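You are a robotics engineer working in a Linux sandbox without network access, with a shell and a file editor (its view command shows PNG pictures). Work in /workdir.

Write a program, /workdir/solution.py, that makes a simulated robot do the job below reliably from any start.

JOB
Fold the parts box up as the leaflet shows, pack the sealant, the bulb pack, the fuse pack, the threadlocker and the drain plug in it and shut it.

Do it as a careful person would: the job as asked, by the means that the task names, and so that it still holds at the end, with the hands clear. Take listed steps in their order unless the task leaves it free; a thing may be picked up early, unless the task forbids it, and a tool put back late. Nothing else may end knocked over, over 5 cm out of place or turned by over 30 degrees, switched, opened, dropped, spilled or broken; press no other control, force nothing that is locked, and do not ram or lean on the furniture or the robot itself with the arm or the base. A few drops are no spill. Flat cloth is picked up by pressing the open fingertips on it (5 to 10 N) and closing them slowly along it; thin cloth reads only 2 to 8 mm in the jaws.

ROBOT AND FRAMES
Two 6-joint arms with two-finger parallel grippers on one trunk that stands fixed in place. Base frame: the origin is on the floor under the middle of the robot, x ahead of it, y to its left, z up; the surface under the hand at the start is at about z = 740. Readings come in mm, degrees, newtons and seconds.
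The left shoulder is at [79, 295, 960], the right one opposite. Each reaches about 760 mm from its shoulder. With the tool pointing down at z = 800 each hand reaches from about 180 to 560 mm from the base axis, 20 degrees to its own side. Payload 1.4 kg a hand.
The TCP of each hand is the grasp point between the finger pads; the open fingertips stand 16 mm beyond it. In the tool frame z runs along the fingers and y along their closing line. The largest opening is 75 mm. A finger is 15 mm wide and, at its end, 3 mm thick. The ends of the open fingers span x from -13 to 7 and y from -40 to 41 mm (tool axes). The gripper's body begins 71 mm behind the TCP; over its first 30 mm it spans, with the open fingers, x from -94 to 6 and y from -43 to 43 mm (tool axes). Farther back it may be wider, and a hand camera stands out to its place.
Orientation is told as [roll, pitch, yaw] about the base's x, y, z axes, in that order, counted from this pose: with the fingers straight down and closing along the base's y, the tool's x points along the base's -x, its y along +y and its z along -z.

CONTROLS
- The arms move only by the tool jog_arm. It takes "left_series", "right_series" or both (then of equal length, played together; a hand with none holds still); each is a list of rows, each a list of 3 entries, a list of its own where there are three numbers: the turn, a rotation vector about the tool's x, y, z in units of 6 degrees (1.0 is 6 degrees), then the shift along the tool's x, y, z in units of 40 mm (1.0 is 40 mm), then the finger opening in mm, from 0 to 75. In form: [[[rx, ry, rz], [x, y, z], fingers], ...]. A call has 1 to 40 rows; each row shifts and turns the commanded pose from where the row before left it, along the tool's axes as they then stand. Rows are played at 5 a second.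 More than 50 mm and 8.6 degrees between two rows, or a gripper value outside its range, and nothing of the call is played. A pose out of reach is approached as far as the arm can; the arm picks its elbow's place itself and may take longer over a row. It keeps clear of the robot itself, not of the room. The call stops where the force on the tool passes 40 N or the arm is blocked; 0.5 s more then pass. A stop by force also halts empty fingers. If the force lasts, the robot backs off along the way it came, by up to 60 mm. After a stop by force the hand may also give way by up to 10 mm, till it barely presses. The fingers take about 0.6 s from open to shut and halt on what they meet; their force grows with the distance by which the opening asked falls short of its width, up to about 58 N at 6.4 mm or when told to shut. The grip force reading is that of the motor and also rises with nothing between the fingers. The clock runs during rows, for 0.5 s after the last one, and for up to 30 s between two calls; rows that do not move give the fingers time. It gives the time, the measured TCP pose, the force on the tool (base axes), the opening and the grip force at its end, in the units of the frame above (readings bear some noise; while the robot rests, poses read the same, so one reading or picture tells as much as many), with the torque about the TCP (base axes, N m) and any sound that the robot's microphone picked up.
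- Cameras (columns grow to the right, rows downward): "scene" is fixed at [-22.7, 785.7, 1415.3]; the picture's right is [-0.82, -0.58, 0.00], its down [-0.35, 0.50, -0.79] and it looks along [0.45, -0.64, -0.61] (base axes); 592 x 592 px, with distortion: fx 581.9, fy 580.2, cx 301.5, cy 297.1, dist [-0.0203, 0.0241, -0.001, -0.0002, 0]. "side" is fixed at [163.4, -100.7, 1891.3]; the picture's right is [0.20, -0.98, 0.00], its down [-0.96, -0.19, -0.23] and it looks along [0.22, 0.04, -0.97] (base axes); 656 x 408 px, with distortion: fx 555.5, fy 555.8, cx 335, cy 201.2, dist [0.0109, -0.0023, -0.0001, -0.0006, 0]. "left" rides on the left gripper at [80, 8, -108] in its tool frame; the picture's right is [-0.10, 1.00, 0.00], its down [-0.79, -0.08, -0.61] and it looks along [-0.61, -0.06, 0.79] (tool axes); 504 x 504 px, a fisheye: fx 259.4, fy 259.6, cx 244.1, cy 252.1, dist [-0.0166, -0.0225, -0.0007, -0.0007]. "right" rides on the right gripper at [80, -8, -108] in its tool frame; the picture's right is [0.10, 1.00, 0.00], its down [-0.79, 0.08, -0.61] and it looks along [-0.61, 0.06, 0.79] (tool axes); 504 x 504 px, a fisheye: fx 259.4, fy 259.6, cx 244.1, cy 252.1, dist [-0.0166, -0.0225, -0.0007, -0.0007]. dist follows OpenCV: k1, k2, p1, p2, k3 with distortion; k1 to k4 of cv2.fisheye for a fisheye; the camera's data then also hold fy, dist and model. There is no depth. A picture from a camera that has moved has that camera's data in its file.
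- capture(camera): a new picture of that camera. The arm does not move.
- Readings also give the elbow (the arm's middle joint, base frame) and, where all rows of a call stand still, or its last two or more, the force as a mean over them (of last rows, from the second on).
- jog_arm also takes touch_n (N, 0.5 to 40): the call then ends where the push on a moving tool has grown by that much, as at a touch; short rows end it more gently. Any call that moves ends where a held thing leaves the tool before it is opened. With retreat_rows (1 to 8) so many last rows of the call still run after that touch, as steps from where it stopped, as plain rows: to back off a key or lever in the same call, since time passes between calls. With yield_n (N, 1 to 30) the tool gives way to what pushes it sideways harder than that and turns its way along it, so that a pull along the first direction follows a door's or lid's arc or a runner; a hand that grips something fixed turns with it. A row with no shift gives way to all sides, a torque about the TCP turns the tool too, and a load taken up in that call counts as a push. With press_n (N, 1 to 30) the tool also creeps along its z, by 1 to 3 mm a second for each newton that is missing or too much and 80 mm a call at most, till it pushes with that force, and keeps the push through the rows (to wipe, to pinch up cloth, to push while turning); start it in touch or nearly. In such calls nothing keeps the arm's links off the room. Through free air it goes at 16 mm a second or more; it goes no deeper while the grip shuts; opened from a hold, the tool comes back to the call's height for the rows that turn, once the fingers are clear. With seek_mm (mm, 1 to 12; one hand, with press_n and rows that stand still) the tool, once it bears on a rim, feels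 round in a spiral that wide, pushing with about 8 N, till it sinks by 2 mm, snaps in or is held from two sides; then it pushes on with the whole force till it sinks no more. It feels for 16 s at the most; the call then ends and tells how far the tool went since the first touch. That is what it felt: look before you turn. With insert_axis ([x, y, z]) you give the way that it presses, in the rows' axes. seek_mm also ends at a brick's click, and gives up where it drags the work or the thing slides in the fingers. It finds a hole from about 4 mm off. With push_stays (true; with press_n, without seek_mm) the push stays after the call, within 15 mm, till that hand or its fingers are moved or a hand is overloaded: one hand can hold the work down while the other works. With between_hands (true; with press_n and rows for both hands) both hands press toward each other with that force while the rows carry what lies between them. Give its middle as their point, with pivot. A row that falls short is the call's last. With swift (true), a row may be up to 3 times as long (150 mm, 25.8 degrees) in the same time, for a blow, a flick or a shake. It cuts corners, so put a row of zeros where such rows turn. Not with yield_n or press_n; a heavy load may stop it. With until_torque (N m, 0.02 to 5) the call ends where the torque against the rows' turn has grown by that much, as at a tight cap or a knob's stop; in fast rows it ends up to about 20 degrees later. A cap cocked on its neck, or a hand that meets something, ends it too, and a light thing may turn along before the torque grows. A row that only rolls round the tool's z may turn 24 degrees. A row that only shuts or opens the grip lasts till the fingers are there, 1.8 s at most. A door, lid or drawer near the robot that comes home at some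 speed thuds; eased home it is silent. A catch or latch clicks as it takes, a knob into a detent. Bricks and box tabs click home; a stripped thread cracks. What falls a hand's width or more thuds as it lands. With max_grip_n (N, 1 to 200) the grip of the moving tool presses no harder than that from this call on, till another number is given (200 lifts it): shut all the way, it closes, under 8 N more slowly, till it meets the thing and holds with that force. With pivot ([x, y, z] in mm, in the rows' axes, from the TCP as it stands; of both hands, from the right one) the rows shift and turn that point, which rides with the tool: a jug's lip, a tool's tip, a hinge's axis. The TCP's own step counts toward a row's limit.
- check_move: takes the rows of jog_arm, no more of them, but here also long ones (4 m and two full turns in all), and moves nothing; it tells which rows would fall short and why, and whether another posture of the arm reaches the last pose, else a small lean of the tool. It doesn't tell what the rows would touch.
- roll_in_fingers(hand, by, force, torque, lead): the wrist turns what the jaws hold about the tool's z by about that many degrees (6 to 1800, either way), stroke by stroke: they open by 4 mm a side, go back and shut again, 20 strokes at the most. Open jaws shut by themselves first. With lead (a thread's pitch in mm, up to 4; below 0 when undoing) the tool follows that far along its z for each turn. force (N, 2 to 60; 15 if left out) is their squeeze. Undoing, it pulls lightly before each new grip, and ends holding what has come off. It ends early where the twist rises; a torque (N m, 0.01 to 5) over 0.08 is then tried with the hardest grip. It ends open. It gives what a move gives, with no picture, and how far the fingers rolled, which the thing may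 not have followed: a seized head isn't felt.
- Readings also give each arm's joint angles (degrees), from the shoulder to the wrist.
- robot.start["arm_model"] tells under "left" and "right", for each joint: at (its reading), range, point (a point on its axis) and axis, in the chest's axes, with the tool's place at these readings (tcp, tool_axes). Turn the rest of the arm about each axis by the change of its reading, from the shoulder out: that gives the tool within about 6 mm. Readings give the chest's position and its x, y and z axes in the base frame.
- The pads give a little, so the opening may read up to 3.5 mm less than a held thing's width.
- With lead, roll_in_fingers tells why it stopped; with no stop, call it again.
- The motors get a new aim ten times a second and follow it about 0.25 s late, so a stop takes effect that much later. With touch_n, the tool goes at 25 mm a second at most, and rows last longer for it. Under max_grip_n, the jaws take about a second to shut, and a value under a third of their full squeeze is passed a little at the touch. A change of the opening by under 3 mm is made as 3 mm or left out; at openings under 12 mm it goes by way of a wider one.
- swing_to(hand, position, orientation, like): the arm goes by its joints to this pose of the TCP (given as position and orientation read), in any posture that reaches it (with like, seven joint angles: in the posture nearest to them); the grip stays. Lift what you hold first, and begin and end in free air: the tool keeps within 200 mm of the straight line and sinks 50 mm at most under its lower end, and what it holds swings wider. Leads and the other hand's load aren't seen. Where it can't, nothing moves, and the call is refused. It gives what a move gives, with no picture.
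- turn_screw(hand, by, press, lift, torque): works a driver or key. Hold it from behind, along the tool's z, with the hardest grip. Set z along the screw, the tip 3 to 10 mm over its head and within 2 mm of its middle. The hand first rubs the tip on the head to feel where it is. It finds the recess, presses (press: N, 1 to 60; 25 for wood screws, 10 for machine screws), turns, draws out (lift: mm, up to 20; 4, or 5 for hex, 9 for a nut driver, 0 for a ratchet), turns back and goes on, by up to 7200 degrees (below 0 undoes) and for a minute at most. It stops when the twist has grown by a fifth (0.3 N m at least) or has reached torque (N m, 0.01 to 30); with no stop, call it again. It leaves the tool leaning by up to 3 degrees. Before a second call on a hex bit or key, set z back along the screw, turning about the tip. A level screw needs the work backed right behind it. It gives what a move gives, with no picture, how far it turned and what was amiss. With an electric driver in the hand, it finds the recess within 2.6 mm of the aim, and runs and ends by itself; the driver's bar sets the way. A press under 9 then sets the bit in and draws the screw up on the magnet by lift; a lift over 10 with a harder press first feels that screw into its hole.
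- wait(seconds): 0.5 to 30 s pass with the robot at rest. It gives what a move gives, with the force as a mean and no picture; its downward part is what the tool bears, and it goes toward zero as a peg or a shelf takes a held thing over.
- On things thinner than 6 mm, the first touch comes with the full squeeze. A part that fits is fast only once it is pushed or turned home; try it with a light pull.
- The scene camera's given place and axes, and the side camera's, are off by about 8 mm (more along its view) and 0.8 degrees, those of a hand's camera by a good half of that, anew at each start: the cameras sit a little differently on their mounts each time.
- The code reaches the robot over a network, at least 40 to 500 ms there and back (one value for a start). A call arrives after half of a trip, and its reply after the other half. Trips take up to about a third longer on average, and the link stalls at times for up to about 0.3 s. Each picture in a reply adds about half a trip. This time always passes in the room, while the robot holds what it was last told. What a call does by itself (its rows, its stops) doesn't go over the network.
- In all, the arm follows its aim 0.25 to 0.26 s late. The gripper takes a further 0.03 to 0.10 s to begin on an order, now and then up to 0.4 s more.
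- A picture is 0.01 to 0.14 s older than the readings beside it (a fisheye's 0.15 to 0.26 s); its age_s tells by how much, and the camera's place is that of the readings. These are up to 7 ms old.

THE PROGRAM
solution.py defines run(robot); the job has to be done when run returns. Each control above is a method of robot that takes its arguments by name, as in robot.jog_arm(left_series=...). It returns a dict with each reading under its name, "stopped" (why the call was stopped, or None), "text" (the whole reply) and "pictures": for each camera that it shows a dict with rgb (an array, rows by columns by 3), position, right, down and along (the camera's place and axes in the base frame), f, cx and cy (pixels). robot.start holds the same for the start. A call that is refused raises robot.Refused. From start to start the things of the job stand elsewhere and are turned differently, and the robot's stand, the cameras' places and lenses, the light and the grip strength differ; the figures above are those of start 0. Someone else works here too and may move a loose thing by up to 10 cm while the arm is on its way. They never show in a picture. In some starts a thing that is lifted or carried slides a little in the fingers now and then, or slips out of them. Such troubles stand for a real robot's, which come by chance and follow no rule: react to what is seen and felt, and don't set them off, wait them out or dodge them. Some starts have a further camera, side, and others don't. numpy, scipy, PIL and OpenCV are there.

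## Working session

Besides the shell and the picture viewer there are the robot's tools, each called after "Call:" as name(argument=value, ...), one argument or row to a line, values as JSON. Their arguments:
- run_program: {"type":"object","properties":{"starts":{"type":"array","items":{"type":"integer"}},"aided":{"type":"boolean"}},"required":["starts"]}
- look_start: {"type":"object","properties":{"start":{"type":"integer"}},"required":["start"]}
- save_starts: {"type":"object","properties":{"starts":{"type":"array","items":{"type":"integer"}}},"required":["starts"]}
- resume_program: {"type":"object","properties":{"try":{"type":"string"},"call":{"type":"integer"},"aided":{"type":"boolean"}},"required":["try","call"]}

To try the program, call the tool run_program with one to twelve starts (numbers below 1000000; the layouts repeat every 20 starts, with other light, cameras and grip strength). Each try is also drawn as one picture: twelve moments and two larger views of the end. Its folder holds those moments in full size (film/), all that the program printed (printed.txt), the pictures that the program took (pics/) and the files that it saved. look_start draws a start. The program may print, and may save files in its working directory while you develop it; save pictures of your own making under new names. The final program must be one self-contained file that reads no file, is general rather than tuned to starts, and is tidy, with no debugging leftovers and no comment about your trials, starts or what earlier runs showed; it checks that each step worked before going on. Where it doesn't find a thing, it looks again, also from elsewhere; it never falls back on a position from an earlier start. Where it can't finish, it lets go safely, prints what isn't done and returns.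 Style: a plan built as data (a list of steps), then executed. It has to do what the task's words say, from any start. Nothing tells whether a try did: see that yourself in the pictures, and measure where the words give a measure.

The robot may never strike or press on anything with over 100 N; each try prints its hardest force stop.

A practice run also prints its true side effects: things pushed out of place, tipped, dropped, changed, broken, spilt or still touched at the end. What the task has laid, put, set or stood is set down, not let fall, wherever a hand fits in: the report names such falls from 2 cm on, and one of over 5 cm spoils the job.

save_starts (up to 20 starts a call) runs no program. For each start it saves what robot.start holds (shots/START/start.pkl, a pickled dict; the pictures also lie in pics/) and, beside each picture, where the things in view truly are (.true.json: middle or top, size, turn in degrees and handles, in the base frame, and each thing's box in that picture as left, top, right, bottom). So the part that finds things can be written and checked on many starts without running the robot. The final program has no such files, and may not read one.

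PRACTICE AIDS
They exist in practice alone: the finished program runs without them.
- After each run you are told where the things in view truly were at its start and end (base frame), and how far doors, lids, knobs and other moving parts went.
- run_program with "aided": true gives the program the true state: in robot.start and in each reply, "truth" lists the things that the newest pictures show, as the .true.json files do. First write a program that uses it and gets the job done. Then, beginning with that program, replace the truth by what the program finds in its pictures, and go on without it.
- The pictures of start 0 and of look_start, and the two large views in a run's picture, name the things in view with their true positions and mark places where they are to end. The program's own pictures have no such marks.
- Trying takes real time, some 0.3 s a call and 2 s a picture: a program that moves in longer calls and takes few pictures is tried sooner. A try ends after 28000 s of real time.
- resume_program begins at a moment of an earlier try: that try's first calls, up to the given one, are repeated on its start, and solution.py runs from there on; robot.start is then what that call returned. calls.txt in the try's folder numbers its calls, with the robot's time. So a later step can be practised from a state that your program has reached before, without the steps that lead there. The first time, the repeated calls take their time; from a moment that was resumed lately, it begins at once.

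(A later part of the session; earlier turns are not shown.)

View /workdir/v/m.png

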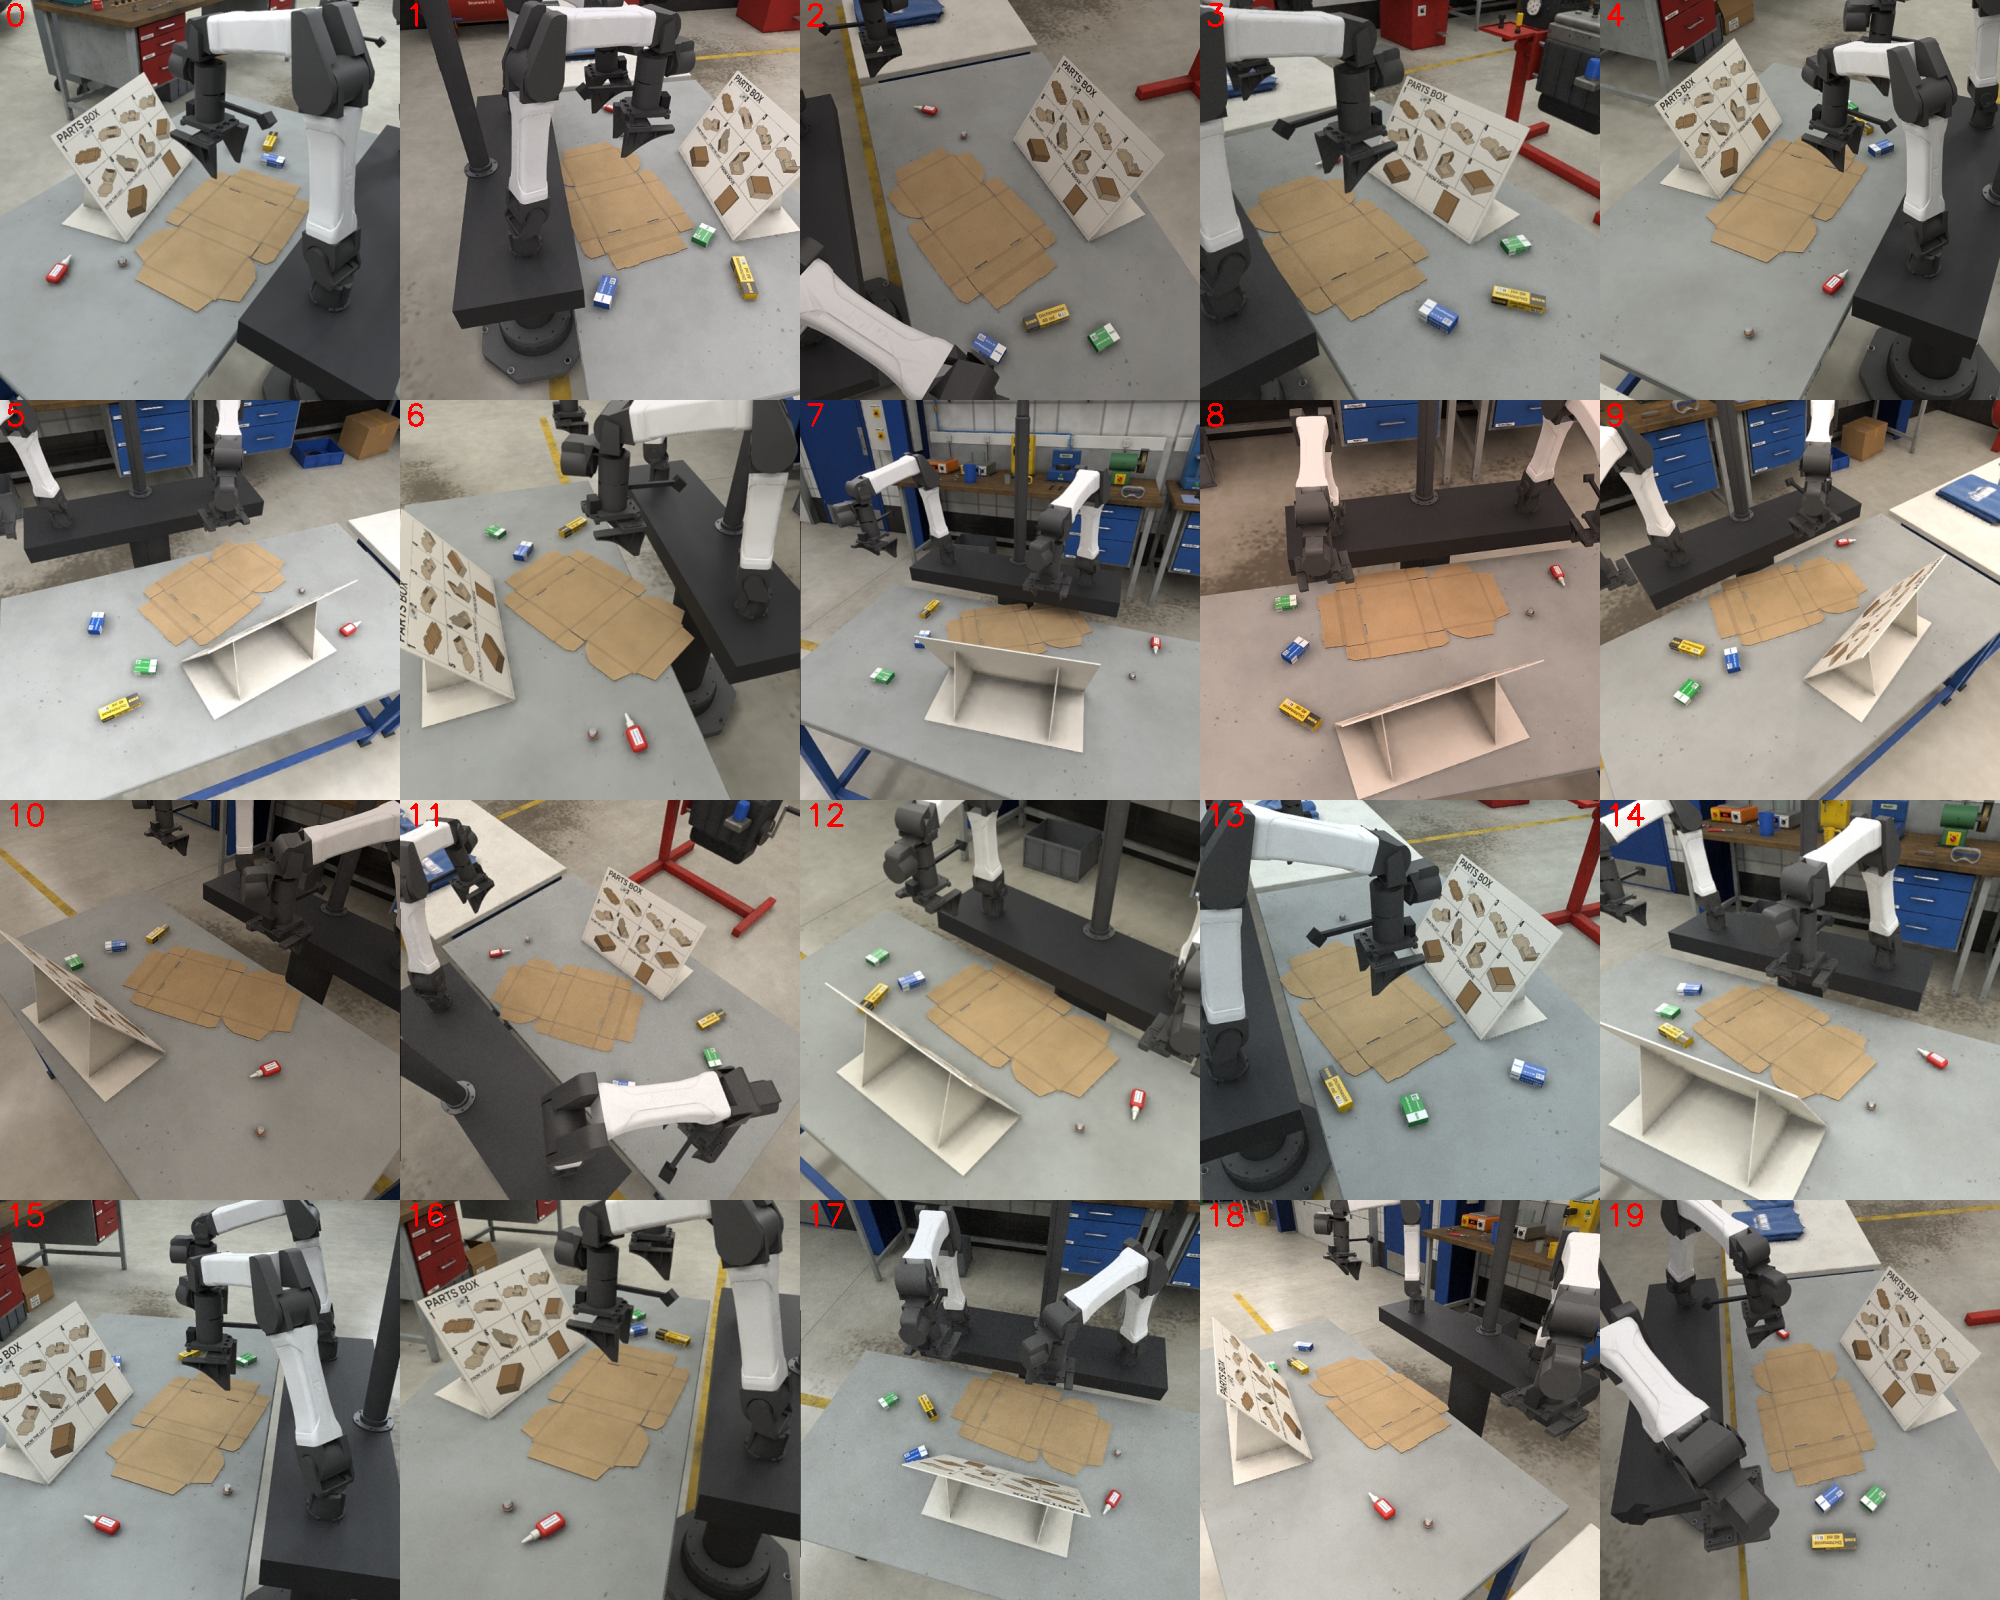

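```bash
cd /workdir; python3 -c "import mujoco; print(mujoco.__version__)"; python3 -c "
import pickle,json,glob,cv2,numpy as np
T={}
for i in range(20):
    for f in glob.glob(f'shots/{i}/pics/*.true.json'):
        D={t['name']:t for t in json.load(open(f))['things']}
        if 'parts box' not in D: continue
        b=D['parts box']; c=np.array(b['centre']); a=np.radians(b['yaw'])
        ax=[t for t in D.values() if t.get('axis')]
        R=np.array([[np.cos(a),-np.sin(a),0],[np.sin(a),np.cos(a),0],[0,0,1]])
        for n,t in D.items():
            if 'pivot' in t:
                T.setdefault(n,[]).append(np.r_[R.T@(t['centre']-c),R.T@(t['pivot']-c),R.T@t['axis'],t['shut_open'],R.T@(t.get('handles',[c])[0]-c)])
            if n=='leaflet': print(i,t)
np.set_printoptions(precision=1,suppress=True,linewidth=200)
for n,v in T.items(): print(n,len(v),np.mean(v,0))
"

```

```text
3.10.0
7 {'name': 'leaflet', 'centre': [614.0, 165.0, 873.0], 'size': [420.0, 193.0, 265.0], 'yaw': -84.0, 'tilt': 0, 'foot_top_z': [740.0, 1005.0], 'box': [119, 68, 298, 245]}
7 {'name': 'leaflet', 'centre': [614.0, 165.0, 873.0], 'size': [420.0, 193.0, 265.0], 'yaw': -84.0, 'tilt': 0, 'foot_top_z': [740.0, 1005.0], 'box': [169, 349, 445, 523]}
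7 {'name': 'leaflet', 'centre': [614.0, 165.0, 873.0], 'size': [420.0, 193.0, 265.0], 'yaw': -84.0, 'tilt': 0, 'foot_top_z': [740.0, 1005.0], 'box': [357, 266, 507, 419]}
7 {'name': 'leaflet', 'centre': [614.0, 165.0, 873.0], 'size': [420.0, 193.0, 265.0], 'yaw': -84.0, 'tilt': 0, 'foot_top_z': [740.0, 1005.0], 'box': [99, 236, 399, 428]}
parts box back wall 68 [ -0.3 108.1   0.   -0.1  81.7   0.    1.    0.    0.   90.    0.    0.    0.    0. ]
parts box lid 68 [ -0.3 211.3   0.   -0.2 134.6   0.    1.    0.    0.   90.    0.    0.    0.    0. ]
parts box left lid wing 64 [-117.9  214.5    0.   -97.4  211.1    0.    -0.     1.     0.    90.     0.  -134.5  226.9    0. ]
parts box left back ear 56 [-128.2  107.3    0.  -128.9   78.     0.     1.     0.     0.    90.     0.  -117.6  129.9    0. ]
parts box lid flap 64 [ -0.4 309.8   0.   -0.3 287.6   0.    1.    0.    0.   90.    0.   -0.4 324.6   0. ]
parts box right lid wing 52 [117.1 214.8   0.   96.6 211.5   0.    0.   -1.    0.   90.    0.  133.7 227.2   0. ]
parts box right back ear 40 [127.7 108.    0.  128.6  78.4   0.    1.    0.    0.   90.    0.  123.4 130.4   0. ]
parts box left side 56 [-128.1    0.     0.  -101.4    0.1    0.    -0.     1.     0.    90.     0.     0.     0.     0. ]
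parts box right side 48 [128.1   0.3   0.  101.5   0.3   0.    0.   -1.    0.   90.    0.    0.    0.    0. ]
parts box front wall 32 [   0.3 -108.1    0.     0.1  -81.4    0.    -1.    -0.     0.    90.     0.     0.     0.     0. ]
parts box wall top 40 [   0.1 -138.1    0.    -0.  -134.4    0.    -1.    -0.     0.    90.     0.     0.     0.     0. ]
parts box left front ear 36 [-127.9 -107.5    0.  -128.7  -78.2    0.    -1.    -0.     0.    90.     0.  -117.5 -130.2    0. ]
parts box inner wall 40 [  -0.2 -167.3    0.     0.  -141.3    0.    -1.     0.     0.    90.     0.    -0.3 -185.6    0. ]
parts box right front ear 24 [ 128.2 -107.5    0.   128.7  -78.     0.    -1.    -0.     0.    90.     0.   123.8 -130.     0. ]
```

```bash
cd /workdir; python3 -c "
import pickle,cv2,numpy as np
ims=[]
for i in range(20):
    s=pickle.load(open(f'shots/{i}/start.pkl','rb'))
    im=s['pictures']['side']['rgb'][:,:,::-1]
    im=cv2.resize(im,(492,306),interpolation=cv2.INTER_AREA).copy()
    cv2.putText(im,str(i),(5,25),0,1,(0,0,255),2)
    ims.append(im)
cv2.imwrite('v/m.png',np.vstack([np.hstack(ims[r*4:r*4+4]) for r in range(5)]))
s=pickle.load(open(f'shots/3/start.pkl','rb'))
im=s['pictures']['scene']['rgb'][:,:,::-1]
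cv2.imwrite('v/a.png',cv2.resize(im[90:370,240:540],None,fx=4,fy=4,interpolation=cv2.INTER_CUBIC))
"

```

```text
(no output)
```

View /workdir/v/m.png

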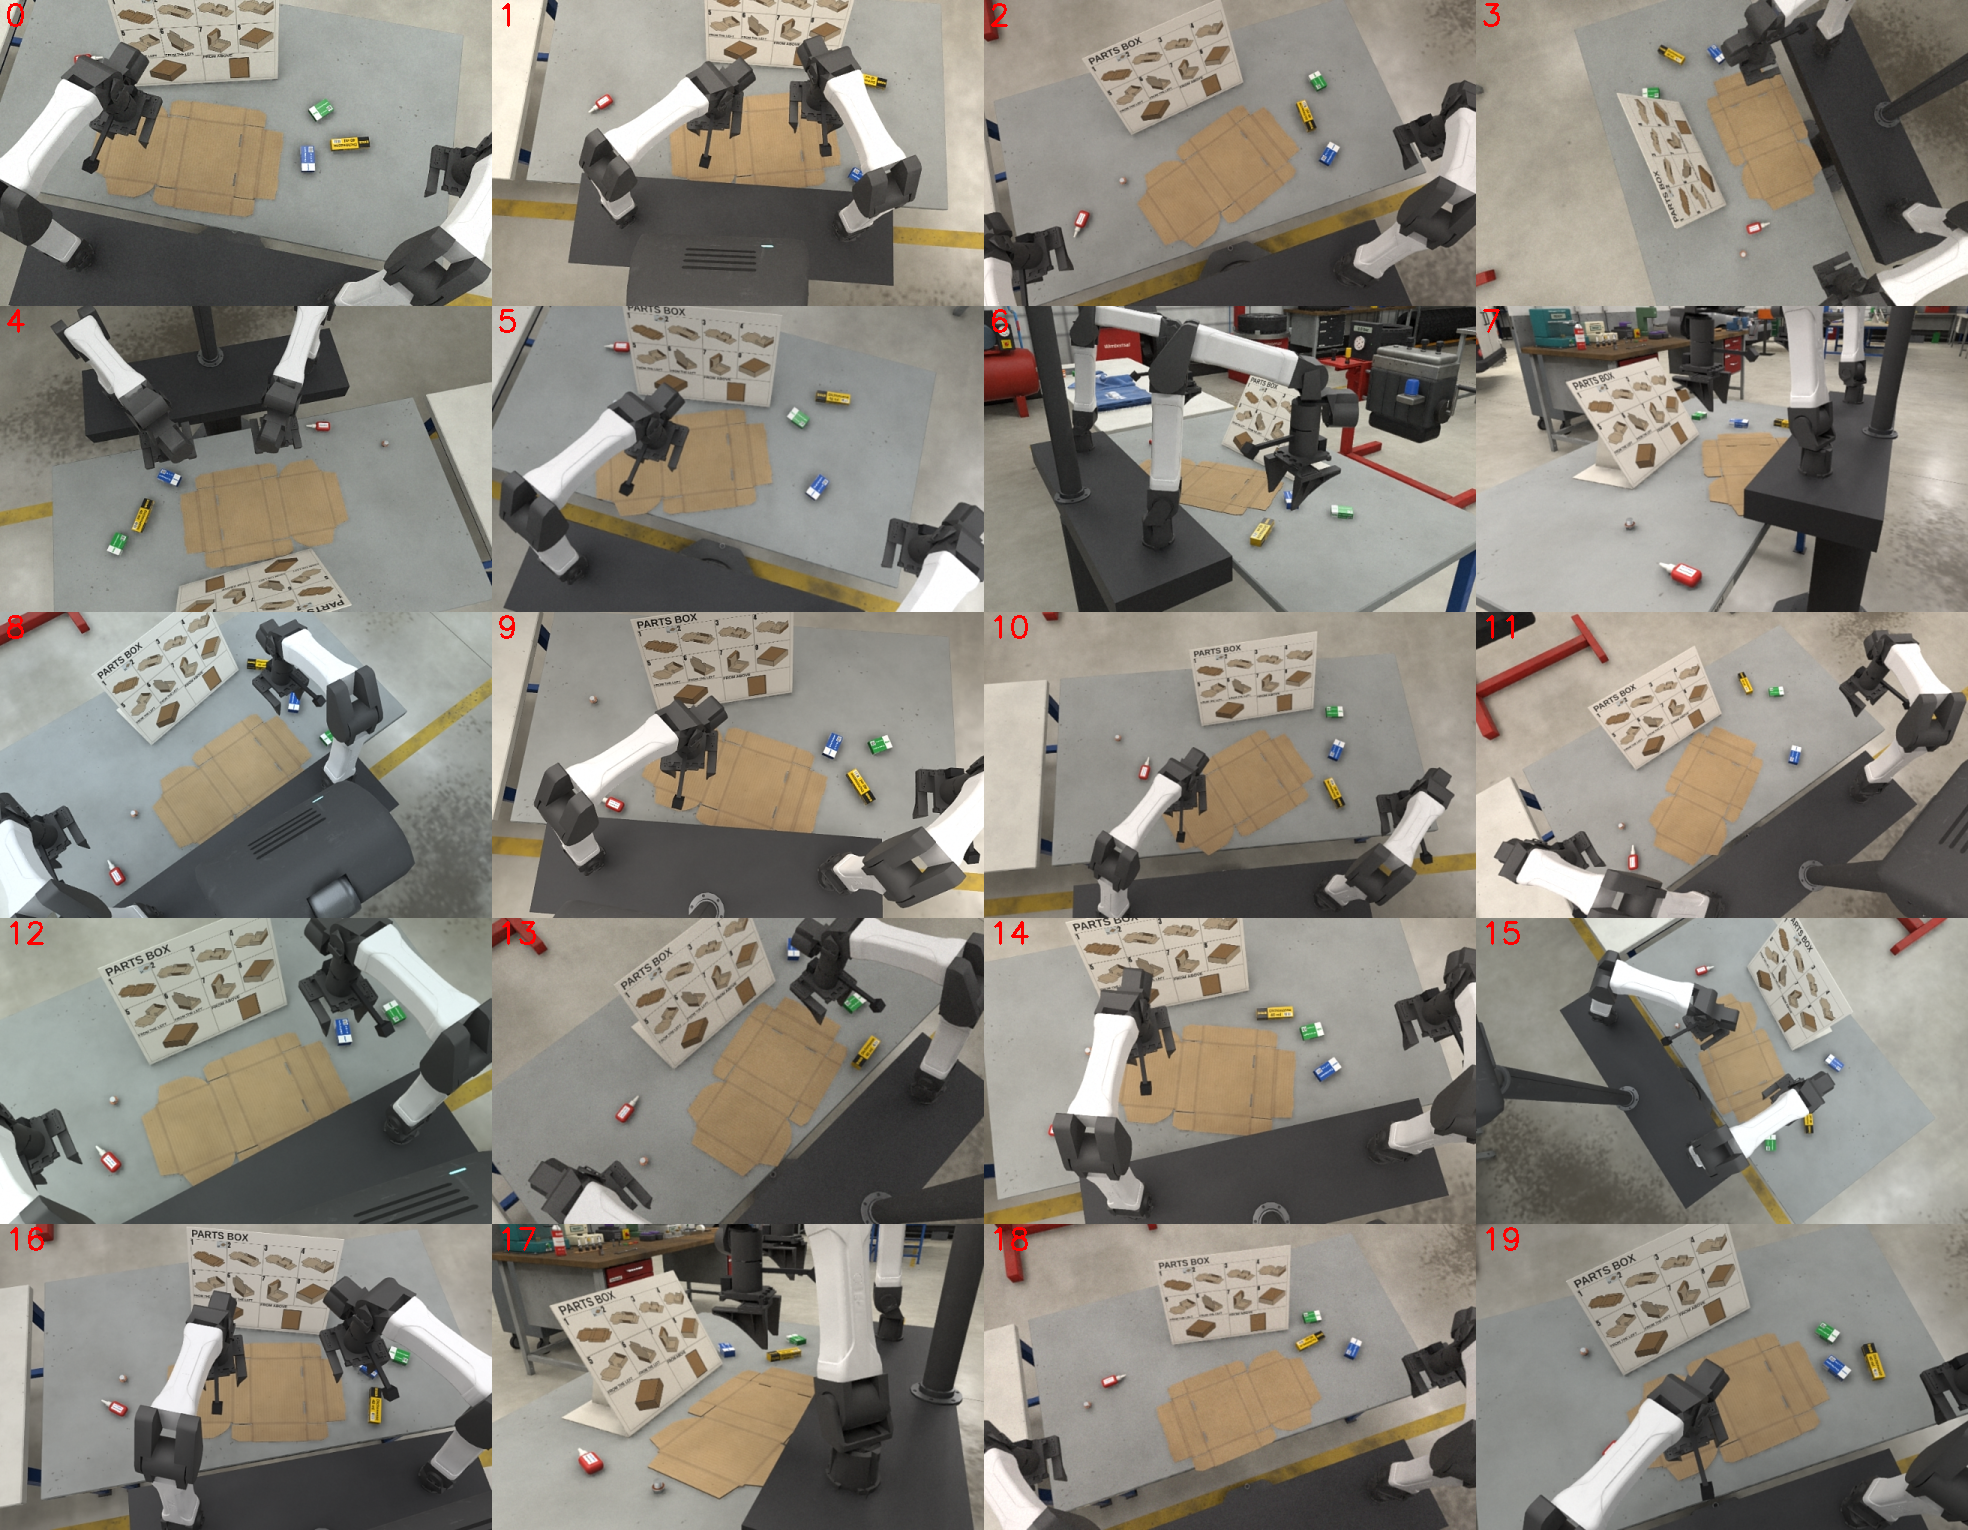

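View /workdir/v/a.png

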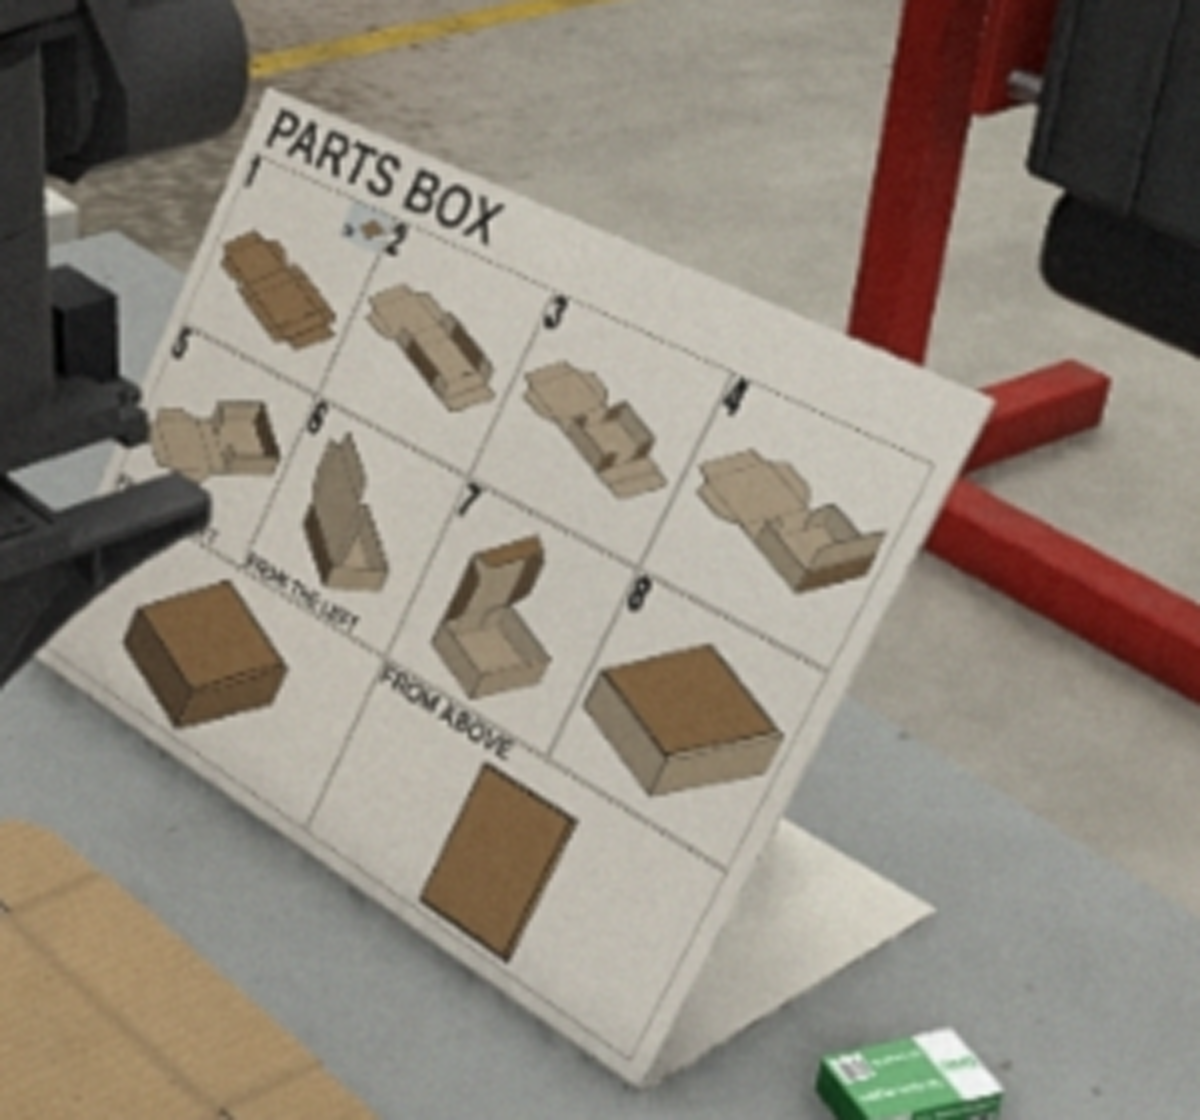

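```bash
cd /workdir; cat > solution.py <<'EOF'
import numpy as np, time, os, sys, pickle
from scipy.spatial.transform import Rotation as Rot
R0=np.diag([-1.,1,-1])
def rmat(o): return Rot.from_euler('xyz',o,degrees=True).as_matrix()@R0
def rows(p0,Ra,p1,Rb,g,step=40,turn=7):
    rv=Rot.from_matrix(Ra.T@Rb).as_rotvec()
    n=int(max(1,np.ceil(np.linalg.norm(p1-p0)/step),np.ceil(np.degrees(np.linalg.norm(rv))/turn)))
    out=[];R=Ra
    for i in range(n):
        out.append([list(np.degrees(rv/n)/6),list(R.T@(p1-p0)/n/40),g])
        R=R@Rot.from_rotvec(rv/n).as_matrix()
    return out
def run(robot):
    print(os.getcwd(),sys.version)
    s=robot.start
    cmd={h:(np.array(s[h+'_position']),rmat(s[h+'_orientation'])) for h in ('left','right')}
    def go(h,p,o,g=75,**k):
        t=time.time()
        p=np.array(p,float);R=rmat(o)
        r=robot.jog_arm(**{h+'_series':rows(*cmd[h],p,R,g)},**k)
        cmd[h]=(p,R)
        print(h,p,o,'->',r[h+'_position'],r[h+'_orientation'],r[h+'_contact_force'],r['stopped'],list(r['pictures']),r['clock'],round(time.time()-t,2))
        return r
    def cap(c):
        t=time.time(); r=robot.capture(camera=c); print('cap',c,r['clock'],round(time.time()-t,2)); return r
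    r=go('left',[400,200,950],[0,0,0]); print(r['text']); print(r.keys())
    for i in range(3): go('left',[400,200,950],[0,0,0])
    go('left',[400,200,900],[0,0,0])
    go('left',[400,200,950],[0,0,0])
    go('left',[570,150,900],[0,-20,0])
    r=cap('left'); print(r['text'])
    go('left',[400,100,880],[0,30,0]); cap('left')
    go('left',[350,250,880],[0,0,-60]); 
    go('right',[400,-20,850],[0,0,0]); cap('left'); cap('scene'); cap('side')
    go('right',[400,-20,850],[0,0,0],0); cap('left'); cap('right')
    go('right',[400,-20,850],[0,0,90],0); cap('left'); cap('scene')
    print(robot.check_move(right_series=rows(*cmd['right'],np.array([800.,0,760]),rmat([0,0,0]),0))['text'])
    print(r.get('truth'))
EOF
```

```text
(no output)
```

Call:
run_program(
  starts=[0],
  aided=true,
)

```text
start 0: the program crashed; ended at 8 s after 8 calls; force stops 0; side effects: none; picture: runs/002_start0/film.png
truly, at the start (base frame, mm): parts box middle [379.0, 64.0, 741.0], turned 3.0 degrees; sealant middle [486.0, -311.0, 751.0], turned 105.0 degrees; parts box inside top [379.0, 66.0, 743.0], turned 3.0 degrees; bulb pack middle [421.0, -202.0, 751.0], turned 12.0 degrees; fuse pack middle [570.0, -217.0, 749.0], turned -45.0 degrees; threadlocker middle [595.0, 478.0, 750.0], turned -70.0 degrees; drain plug middle [497.0, 384.0, 751.0], turned 11.0 degrees; parts box back wall middle [373.0, 172.0, 741.0], turned to -0.0 degrees (shut 90.0, open 0.0); parts box lid middle [367.0, 275.0, 741.0], turned to 0.0 degrees (shut 90.0, open 0.0); parts box left lid wing middle [250.0, 272.0, 741.0], turned to 0.0 degrees (shut 90.0, open 0.0); parts box left back ear middle [245.0, 164.0, 741.0], turned to 0.0 degrees (shut 90.0, open 0.0); parts box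 lid flap middle [362.0, 373.0, 741.0], turned to 0.0 degrees (shut 90.0, open 0.0); parts box right lid wing middle [484.0, 285.0, 741.0], turned to 0.0 degrees (shut 90.0, open 0.0); parts box right back ear middle [501.0, 179.0, 741.0], turned to 0.0 degrees (shut 90.0, open 0.0); parts box left side middle [251.0, 57.0, 741.0], turned to 0.0 degrees (shut 90.0, open 0.0); parts box right side middle [507.0, 71.0, 741.0], turned to 0.0 degrees (shut 90.0, open 0.0)
truly, at the end (base frame, mm): parts box middle [379.0, 64.0, 741.0], turned 3.0 degrees; sealant middle [486.0, -311.0, 751.0], turned 105.0 degrees; parts box inside top [379.0, 66.0, 743.0], turned 3.0 degrees; bulb pack middle [421.0, -202.0, 751.0], turned 12.0 degrees; fuse pack middle [570.0, -217.0, 749.0], turned -45.0 degrees; threadlocker middle [595.0, 478.0, 750.0], turned -70.0 degrees; drain plug middle [497.0, 384.0, 751.0], turned 11.0 degrees; leaflet middle [684.0, 149.0, 873.0], turned -76.0 degrees; parts box right back ear middle [501.0, 179.0, 741.0], turned to 0.0 degrees (shut 90.0, open 0.0); parts box right side middle [507.0, 71.0, 741.0], turned to 0.0 degrees (shut 90.0, open 0.0); parts box right lid wing middle [484.0, 285.0, 741.0], turned to 0.0 degrees (shut 90.0, open 0.0); parts box back wall middle [373.0, 172.0, 741.0], turned to -0.0 degrees (shut 90.0, open 0.0); parts box right front ear middle [513.0, -36.0, 741.0], turned to -0.0 degrees (shut 90.0, open 0.0); parts box lid middle [367.0, 275.0, 741.0], turned to 0.0 degrees (shut 90.0, open 0.0); parts box front wall middle [385.0, -44.0, 741.0], turned to -0.0 degrees (shut 90.0, open 0.0); parts box wall top middle [387.0, -74.0, 741.0], turned to -0.0 degrees (shut 90.0, open 0.0)
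truly, parts that move: parts box back wall turns from 90 (shut) to 0 (open) degrees: -0 at the start, -0 to -0 on the way, -0 at the end; parts box lid turns from 90 (shut) to 0 (open) degrees: 0 at the start, 0 to 0 on the way, 0 at the end; parts box left lid wing turns from 90 (shut) to 0 (open) degrees: 0 at the start, 0 to 0 on the way, 0 at the end; parts box left back ear turns from 90 (shut) to 0 (open) degrees: 0 at the start, 0 to 0 on the way, 0 at the end; parts box lid flap turns from 90 (shut) to 0 (open) degrees: 0 at the start, 0 to 0 on the way, 0 at the end; parts box right lid wing turns from 90 (shut) to 0 (open) degrees: 0 at the start, 0 to 0 on the way, 0 at the end; parts box right back ear turns from 90 (shut) to 0 (open) degrees: 0 at the start, 0 to 0 on the way, 0 at the end; parts box left side turns from 90 (shut) to 0 (open) degrees: 0 at the start, 0 to 0 on the way, 0 at the end
 -> [395.2, 198.0, 950.6] [0.2, 0.2, -0.2] [-6.0, 1.9, -2.1] None [] 1.1 0.48
clock: 1.1
left_position: [395.2, 198.0, 950.6]
left_orientation: [0.2, 0.2, -0.2]
left_contact_force: [-6.0, 1.9, -2.1]
left_moment: [0.04, -0.02, 0.05]
left_grip_width: 75.1
left_finger_force: 0.1
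left_joint angles: [15.1, 27.5, 0.0, 77.1, 75.7, 90.1, 14.9]
left_elbow: [197.0, 262.9, 1194.0]
right_position: [346.3, -498.1, 951.6]
right_orientation: [-0.9, -0.2, -0.2]
right_contact_force: [0.1, 0.3, -0.1]
right_moment: [-0.05, 0.03, 0.01]
right_grip_width: 75.1
right_finger_force: 0.0
right_joint angles: [-30.7, 24.7, 0.0, 80.8, 73.9, 90.6, -30.5]
right_elbow: [171.9, -367.1, 1199.9]
left joints allow a turn about the tool's z of: [140.0, -100.0]
chest position: [0.1, -0.1, 960.0]
chest axes: [[1.0, 0.0, 0.0], [0.0, 1.0, 0.0], [0.0, 0.0, 1.0]]
dict_keys(['stopped', 'text', 'clock', 'left_position', 'left_orientation', 'left_contact_force', 'left_moment', 'left_grip_width', 'left_finger_force', 'left_joint angles', 'left_elbow', 'right_position', 'right_orientation', 'right_contact_force', 'right_moment', 'right_grip_width', 'right_finger_force', 'right_joint angles', 'right_elbow', "left joints allow a turn about the tool's z of", 'chest position', 'chest axes', 'truth', 'pictures'])
left [400. 200. 950.] [0, 0, 0] -> [395.6, 198.1, 950.3] [0.2, 0.2, -0.2] [-5.7, -0.9, -1.1] None [] 2.0 0.39
left [400. 200. 950.] [0, 0, 0] -> [395.6, 198.1, 950.3] [0.2, 0.2, -0.2] [-6.4, 0.6, -1.6] None [] 2.9 0.38
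left [400. 200. 950.] [0, 0, 0] -> [395.6, 198.1, 950.3] [0.2, 0.2, -0.2] [-5.4, 0.9, -2.2] None [] 3.9 0.39
left [400. 200. 900.] [0, 0, 0] -> [402.0, 197.0, 904.9] [0.0, -0.9, -0.2] [-2.4, 0.2, 0.9] None [] 5.1 0.51
left [400. 200. 950.] [0, 0, 0] -> [396.6, 198.8, 940.3] [0.5, 1.2, -0.2] [-0.2, -0.2, -3.2] None [] 6.2 0.71
left [570. 150. 900.] [0, -20, 0] -> [566.4, 152.0, 902.4] [-0.6, -20.0, 0.2] [-8.8, 3.6, -1.9] None [] 8.0 0.74
Traceback (most recent call last):
  File "solution.py", line 31, in run
    r=cap('left'); print(r['text'])
  File "solution.py", line 25, in cap
    t=time.time(); r=robot.capture(camera=c); print('cap',c,r['clock'],round(time.time()-t,2)); return r
                                                            ~^^^^^^^^^
KeyError: 'clock'
```

```bash
cd /workdir; ls -R runs | head -40; cat runs/002_start0/calls.txt; head -5 runs/002_start0/printed.txt; sed -i "s/print('cap',c,r\['clock'\],/print('cap',c,list(r),/" solution.py; sed -i "s/print(r.get('truth'))/print(len(r.get('truth')))/" solution.py
```

```text
runs:
002_start0

runs/002_start0:
calls.txt
film
film.png
pics
printed.txt
solution.py

runs/002_start0/film:
00_0s.png
01_0s.png
02_0s.png
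03_5s.png
04_5s.png
05_5s.png
06_5s.png
07_5s.png
08_5s.png
09_8s.png
10_8s.png
11_8s.png

runs/002_start0/pics:
000_left.json
000_left.png
000_right.json
000_right.png
000_scene.json
000_scene.png
000_side.json
000_side.png
009_left.json
009_left.png
1 1.1 s jog_arm
2 2.0 s jog_arm
3 2.9 s jog_arm
4 3.9 s jog_arm
5 5.1 s jog_arm
6 6.2 s jog_arm
7 8.0 s jog_arm
8 8.2 s capture
/workdir/runs/002_start0 3.13.15 (main, Aug  5 2026, 12:25:43) [GCC 15.3.0]
left [400. 200. 950.] [0, 0, 0] -> [395.2, 198.0, 950.6] [0.2, 0.2, -0.2] [-6.0, 1.9, -2.1] None [] 1.1 0.48
clock: 1.1
left_position: [395.2, 198.0, 950.6]
left_orientation: [0.2, 0.2, -0.2]
```

Call:
run_program(
  starts=[0],
  aided=true,
)

```text
start 0: the program ran to its end; ended at 24 s after 22 calls; force stops 0; side effects: none; picture: runs/003_start0/film.png
truly, at the start (base frame, mm): parts box middle [379.0, 64.0, 741.0], turned 3.0 degrees; sealant middle [486.0, -311.0, 751.0], turned 105.0 degrees; parts box inside top [379.0, 66.0, 743.0], turned 3.0 degrees; bulb pack middle [421.0, -202.0, 751.0], turned 12.0 degrees; fuse pack middle [570.0, -217.0, 749.0], turned -45.0 degrees; threadlocker middle [595.0, 478.0, 750.0], turned -70.0 degrees; drain plug middle [497.0, 384.0, 751.0], turned 11.0 degrees; parts box back wall middle [373.0, 172.0, 741.0], turned to -0.0 degrees (shut 90.0, open 0.0); parts box lid middle [367.0, 275.0, 741.0], turned to 0.0 degrees (shut 90.0, open 0.0); parts box left lid wing middle [250.0, 272.0, 741.0], turned to 0.0 degrees (shut 90.0, open 0.0); parts box left back ear middle [245.0, 164.0, 741.0], turned to 0.0 degrees (shut 90.0, open 0.0); parts box lid flap middle [362.0, 373.0, 741.0], turned to 0.0 degrees (shut 90.0, open 0.0); parts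 box right lid wing middle [484.0, 285.0, 741.0], turned to 0.0 degrees (shut 90.0, open 0.0); parts box right back ear middle [501.0, 179.0, 741.0], turned to 0.0 degrees (shut 90.0, open 0.0); parts box left side middle [251.0, 57.0, 741.0], turned to 0.0 degrees (shut 90.0, open 0.0); parts box right side middle [507.0, 71.0, 741.0], turned to 0.0 degrees (shut 90.0, open 0.0)
truly, at the end (base frame, mm): parts box middle [379.0, 64.0, 741.0], turned 3.0 degrees; sealant middle [486.0, -311.0, 751.0], turned 105.0 degrees; parts box inside top [379.0, 66.0, 743.0], turned 3.0 degrees; bulb pack middle [421.0, -202.0, 751.0], turned 12.0 degrees; fuse pack middle [570.0, -217.0, 749.0], turned -45.0 degrees; threadlocker middle [595.0, 478.0, 750.0], turned -70.0 degrees; drain plug middle [497.0, 384.0, 751.0], turned 11.0 degrees; parts box front wall middle [385.0, -44.0, 741.0], turned to -0.0 degrees (shut 90.0, open 0.0); parts box wall top middle [387.0, -74.0, 741.0], turned to -0.0 degrees (shut 90.0, open 0.0); parts box right lid wing middle [484.0, 285.0, 741.0], turned to 0.0 degrees (shut 90.0, open 0.0); parts box inner wall middle [388.0, -103.0, 741.0], turned to -0.0 degrees (shut 90.0, open 0.0); parts box right front ear middle [513.0, -36.0, 741.0], turned to -0.0 degrees (shut 90.0, open 0.0); parts box right back ear middle [501.0, 179.0, 741.0], turned to 0.0 degrees (shut 90.0, open 0.0); parts box lid middle [367.0, 275.0, 741.0], turned to 0.0 degrees (shut 90.0, open 0.0); parts box right side middle [507.0, 71.0, 741.0], turned to 0.0 degrees (shut 90.0, open 0.0); parts box left front ear middle [257.0, -50.0, 741.0], turned to -0.0 degrees (shut 90.0, open 0.0)
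truly, parts that move: parts box back wall turns from 90 (shut) to 0 (open) degrees: -0 at the start, -0 to -0 on the way, -0 at the end; parts box lid turns from 90 (shut) to 0 (open) degrees: 0 at the start, 0 to 0 on the way, 0 at the end; parts box left lid wing turns from 90 (shut) to 0 (open) degrees: 0 at the start, 0 to 0 on the way, 0 at the end; parts box left back ear turns from 90 (shut) to 0 (open) degrees: 0 at the start, 0 to 0 on the way, 0 at the end; parts box lid flap turns from 90 (shut) to 0 (open) degrees: 0 at the start, 0 to 0 on the way, 0 at the end; parts box right lid wing turns from 90 (shut) to 0 (open) degrees: 0 at the start, 0 to 0 on the way, 0 at the end; parts box right back ear turns from 90 (shut) to 0 (open) degrees: 0 at the start, 0 to 0 on the way, 0 at the end; parts box left side turns from 90 (shut) to 0 (open) degrees: 0 at the start, 0 to 0 on the way, 0 at the end
0], [0.0, 1.0, 0.0], [0.0, 0.0, 1.0]]
dict_keys(['stopped', 'text', 'clock', 'left_position', 'left_orientation', 'left_contact_force', 'left_moment', 'left_grip_width', 'left_finger_force', 'left_joint angles', 'left_elbow', 'right_position', 'right_orientation', 'right_contact_force', 'right_moment', 'right_grip_width', 'right_finger_force', 'right_joint angles', 'right_elbow', "left joints allow a turn about the tool's z of", 'chest position', 'chest axes', 'truth', 'pictures'])
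left [400. 200. 950.] [0, 0, 0] -> [395.6, 198.1, 950.3] [0.2, 0.2, -0.2] [-5.7, -0.9, -1.1] None [] 2.0 0.39
left [400. 200. 950.] [0, 0, 0] -> [395.6, 198.1, 950.3] [0.2, 0.2, -0.2] [-6.4, 0.6, -1.6] None [] 2.9 0.39
left [400. 200. 950.] [0, 0, 0] -> [395.6, 198.1, 950.3] [0.2, 0.2, -0.2] [-5.4, 0.9, -2.2] None [] 3.9 0.41
left [400. 200. 900.] [0, 0, 0] -> [402.0, 197.0, 904.9] [0.0, -0.9, -0.2] [-2.4, 0.2, 0.9] None [] 5.1 0.51
left [400. 200. 950.] [0, 0, 0] -> [396.6, 198.8, 940.3] [0.5, 1.2, -0.2] [-0.2, -0.2, -3.2] None [] 6.2 0.73
left [570. 150. 900.] [0, -20, 0] -> [566.4, 152.0, 902.4] [-0.6, -20.0, 0.2] [-8.8, 3.6, -1.9] None [] 8.0 0.77
cap left ['stopped', 'text', 'taken', 'truth', 'pictures'] 0.79
taken
left [400. 100. 880.] [0, 30, 0] -> [525.9, 139.5, 892.6] [0.0, -7.4, 0.0] [-1.2, 1.3, -1.8] None [] 9.7 0.59
cap left ['stopped', 'text', 'taken', 'truth', 'pictures'] 0.69
left [350. 250. 880.] [0, 0, -60] -> [479.1, 284.9, 862.0] [31.6, -16.9, -64.7] [4.8, -1.2, 0.0] None [] 12.8 1.1
right [400. -20. 850.] [0, 0, 0] -> [398.9, -21.2, 853.2] [0.2, -0.2, 0.1] [-8.0, -5.5, -1.0] None [] 16.1 1.51
cap left ['stopped', 'text', 'taken', 'truth', 'pictures'] 0.72
cap scene ['stopped', 'text', 'taken', 'truth', 'pictures'] 0.63
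cap side ['stopped', 'text', 'taken', 'truth', 'pictures'] 0.51
right [400. -20. 850.] [0, 0, 0] -> [398.4, -19.9, 853.6] [0.4, -0.2, 0.3] [-4.5, -3.4, -0.9] None [] 18.5 0.53
cap left ['stopped', 'text', 'taken', 'truth', 'pictures'] 0.62
cap right ['stopped', 'text', 'taken', 'truth', 'pictures'] 0.66
right [400. -20. 850.] [0, 0, 90] -> [398.9, -21.7, 845.4] [0.6, 0.5, 89.4] [-1.7, -1.9, -0.6] None [] 22.6 1.32
cap left ['stopped', 'text', 'taken', 'truth', 'pictures'] 0.82
cap scene ['stopped', 'text', 'taken', 'truth', 'pictures'] 0.66
right hand would fall short: row 3, 4, 5, 6, 7, 8, 9, 10, 11, 12, 13 (row 3: joint 4 at its end (1 is at the shoulder); short by 33.0 mm and 7.0 degrees; no clear posture reaches the last pose from here)
16
```

```bash
cd /workdir; ls runs/003_start0/pics | grep png; python3 -c "
import cv2,glob,numpy as np
fs=sorted(glob.glob('runs/003_start0/pics/0[0-9][1-9]*.png')+glob.glob('runs/003_start0/pics/0[1-9]0*.png'))
ims=[cv2.resize(cv2.imread(f),(600,600)) for f in fs]
while len(ims)%3: ims.append(ims[0]*0)
cv2.imwrite('v/m.png',np.vstack([np.hstack(ims[i:i+3]) for i in range(0,len(ims),3)]))
"
```

```text
000_left.png
000_right.png
000_scene.png
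000_side.png
009_left.png
011_left.png
015_left.png
016_scene.png
017_side.png
019_left.png
020_right.png
023_left.png
024_scene.png
```

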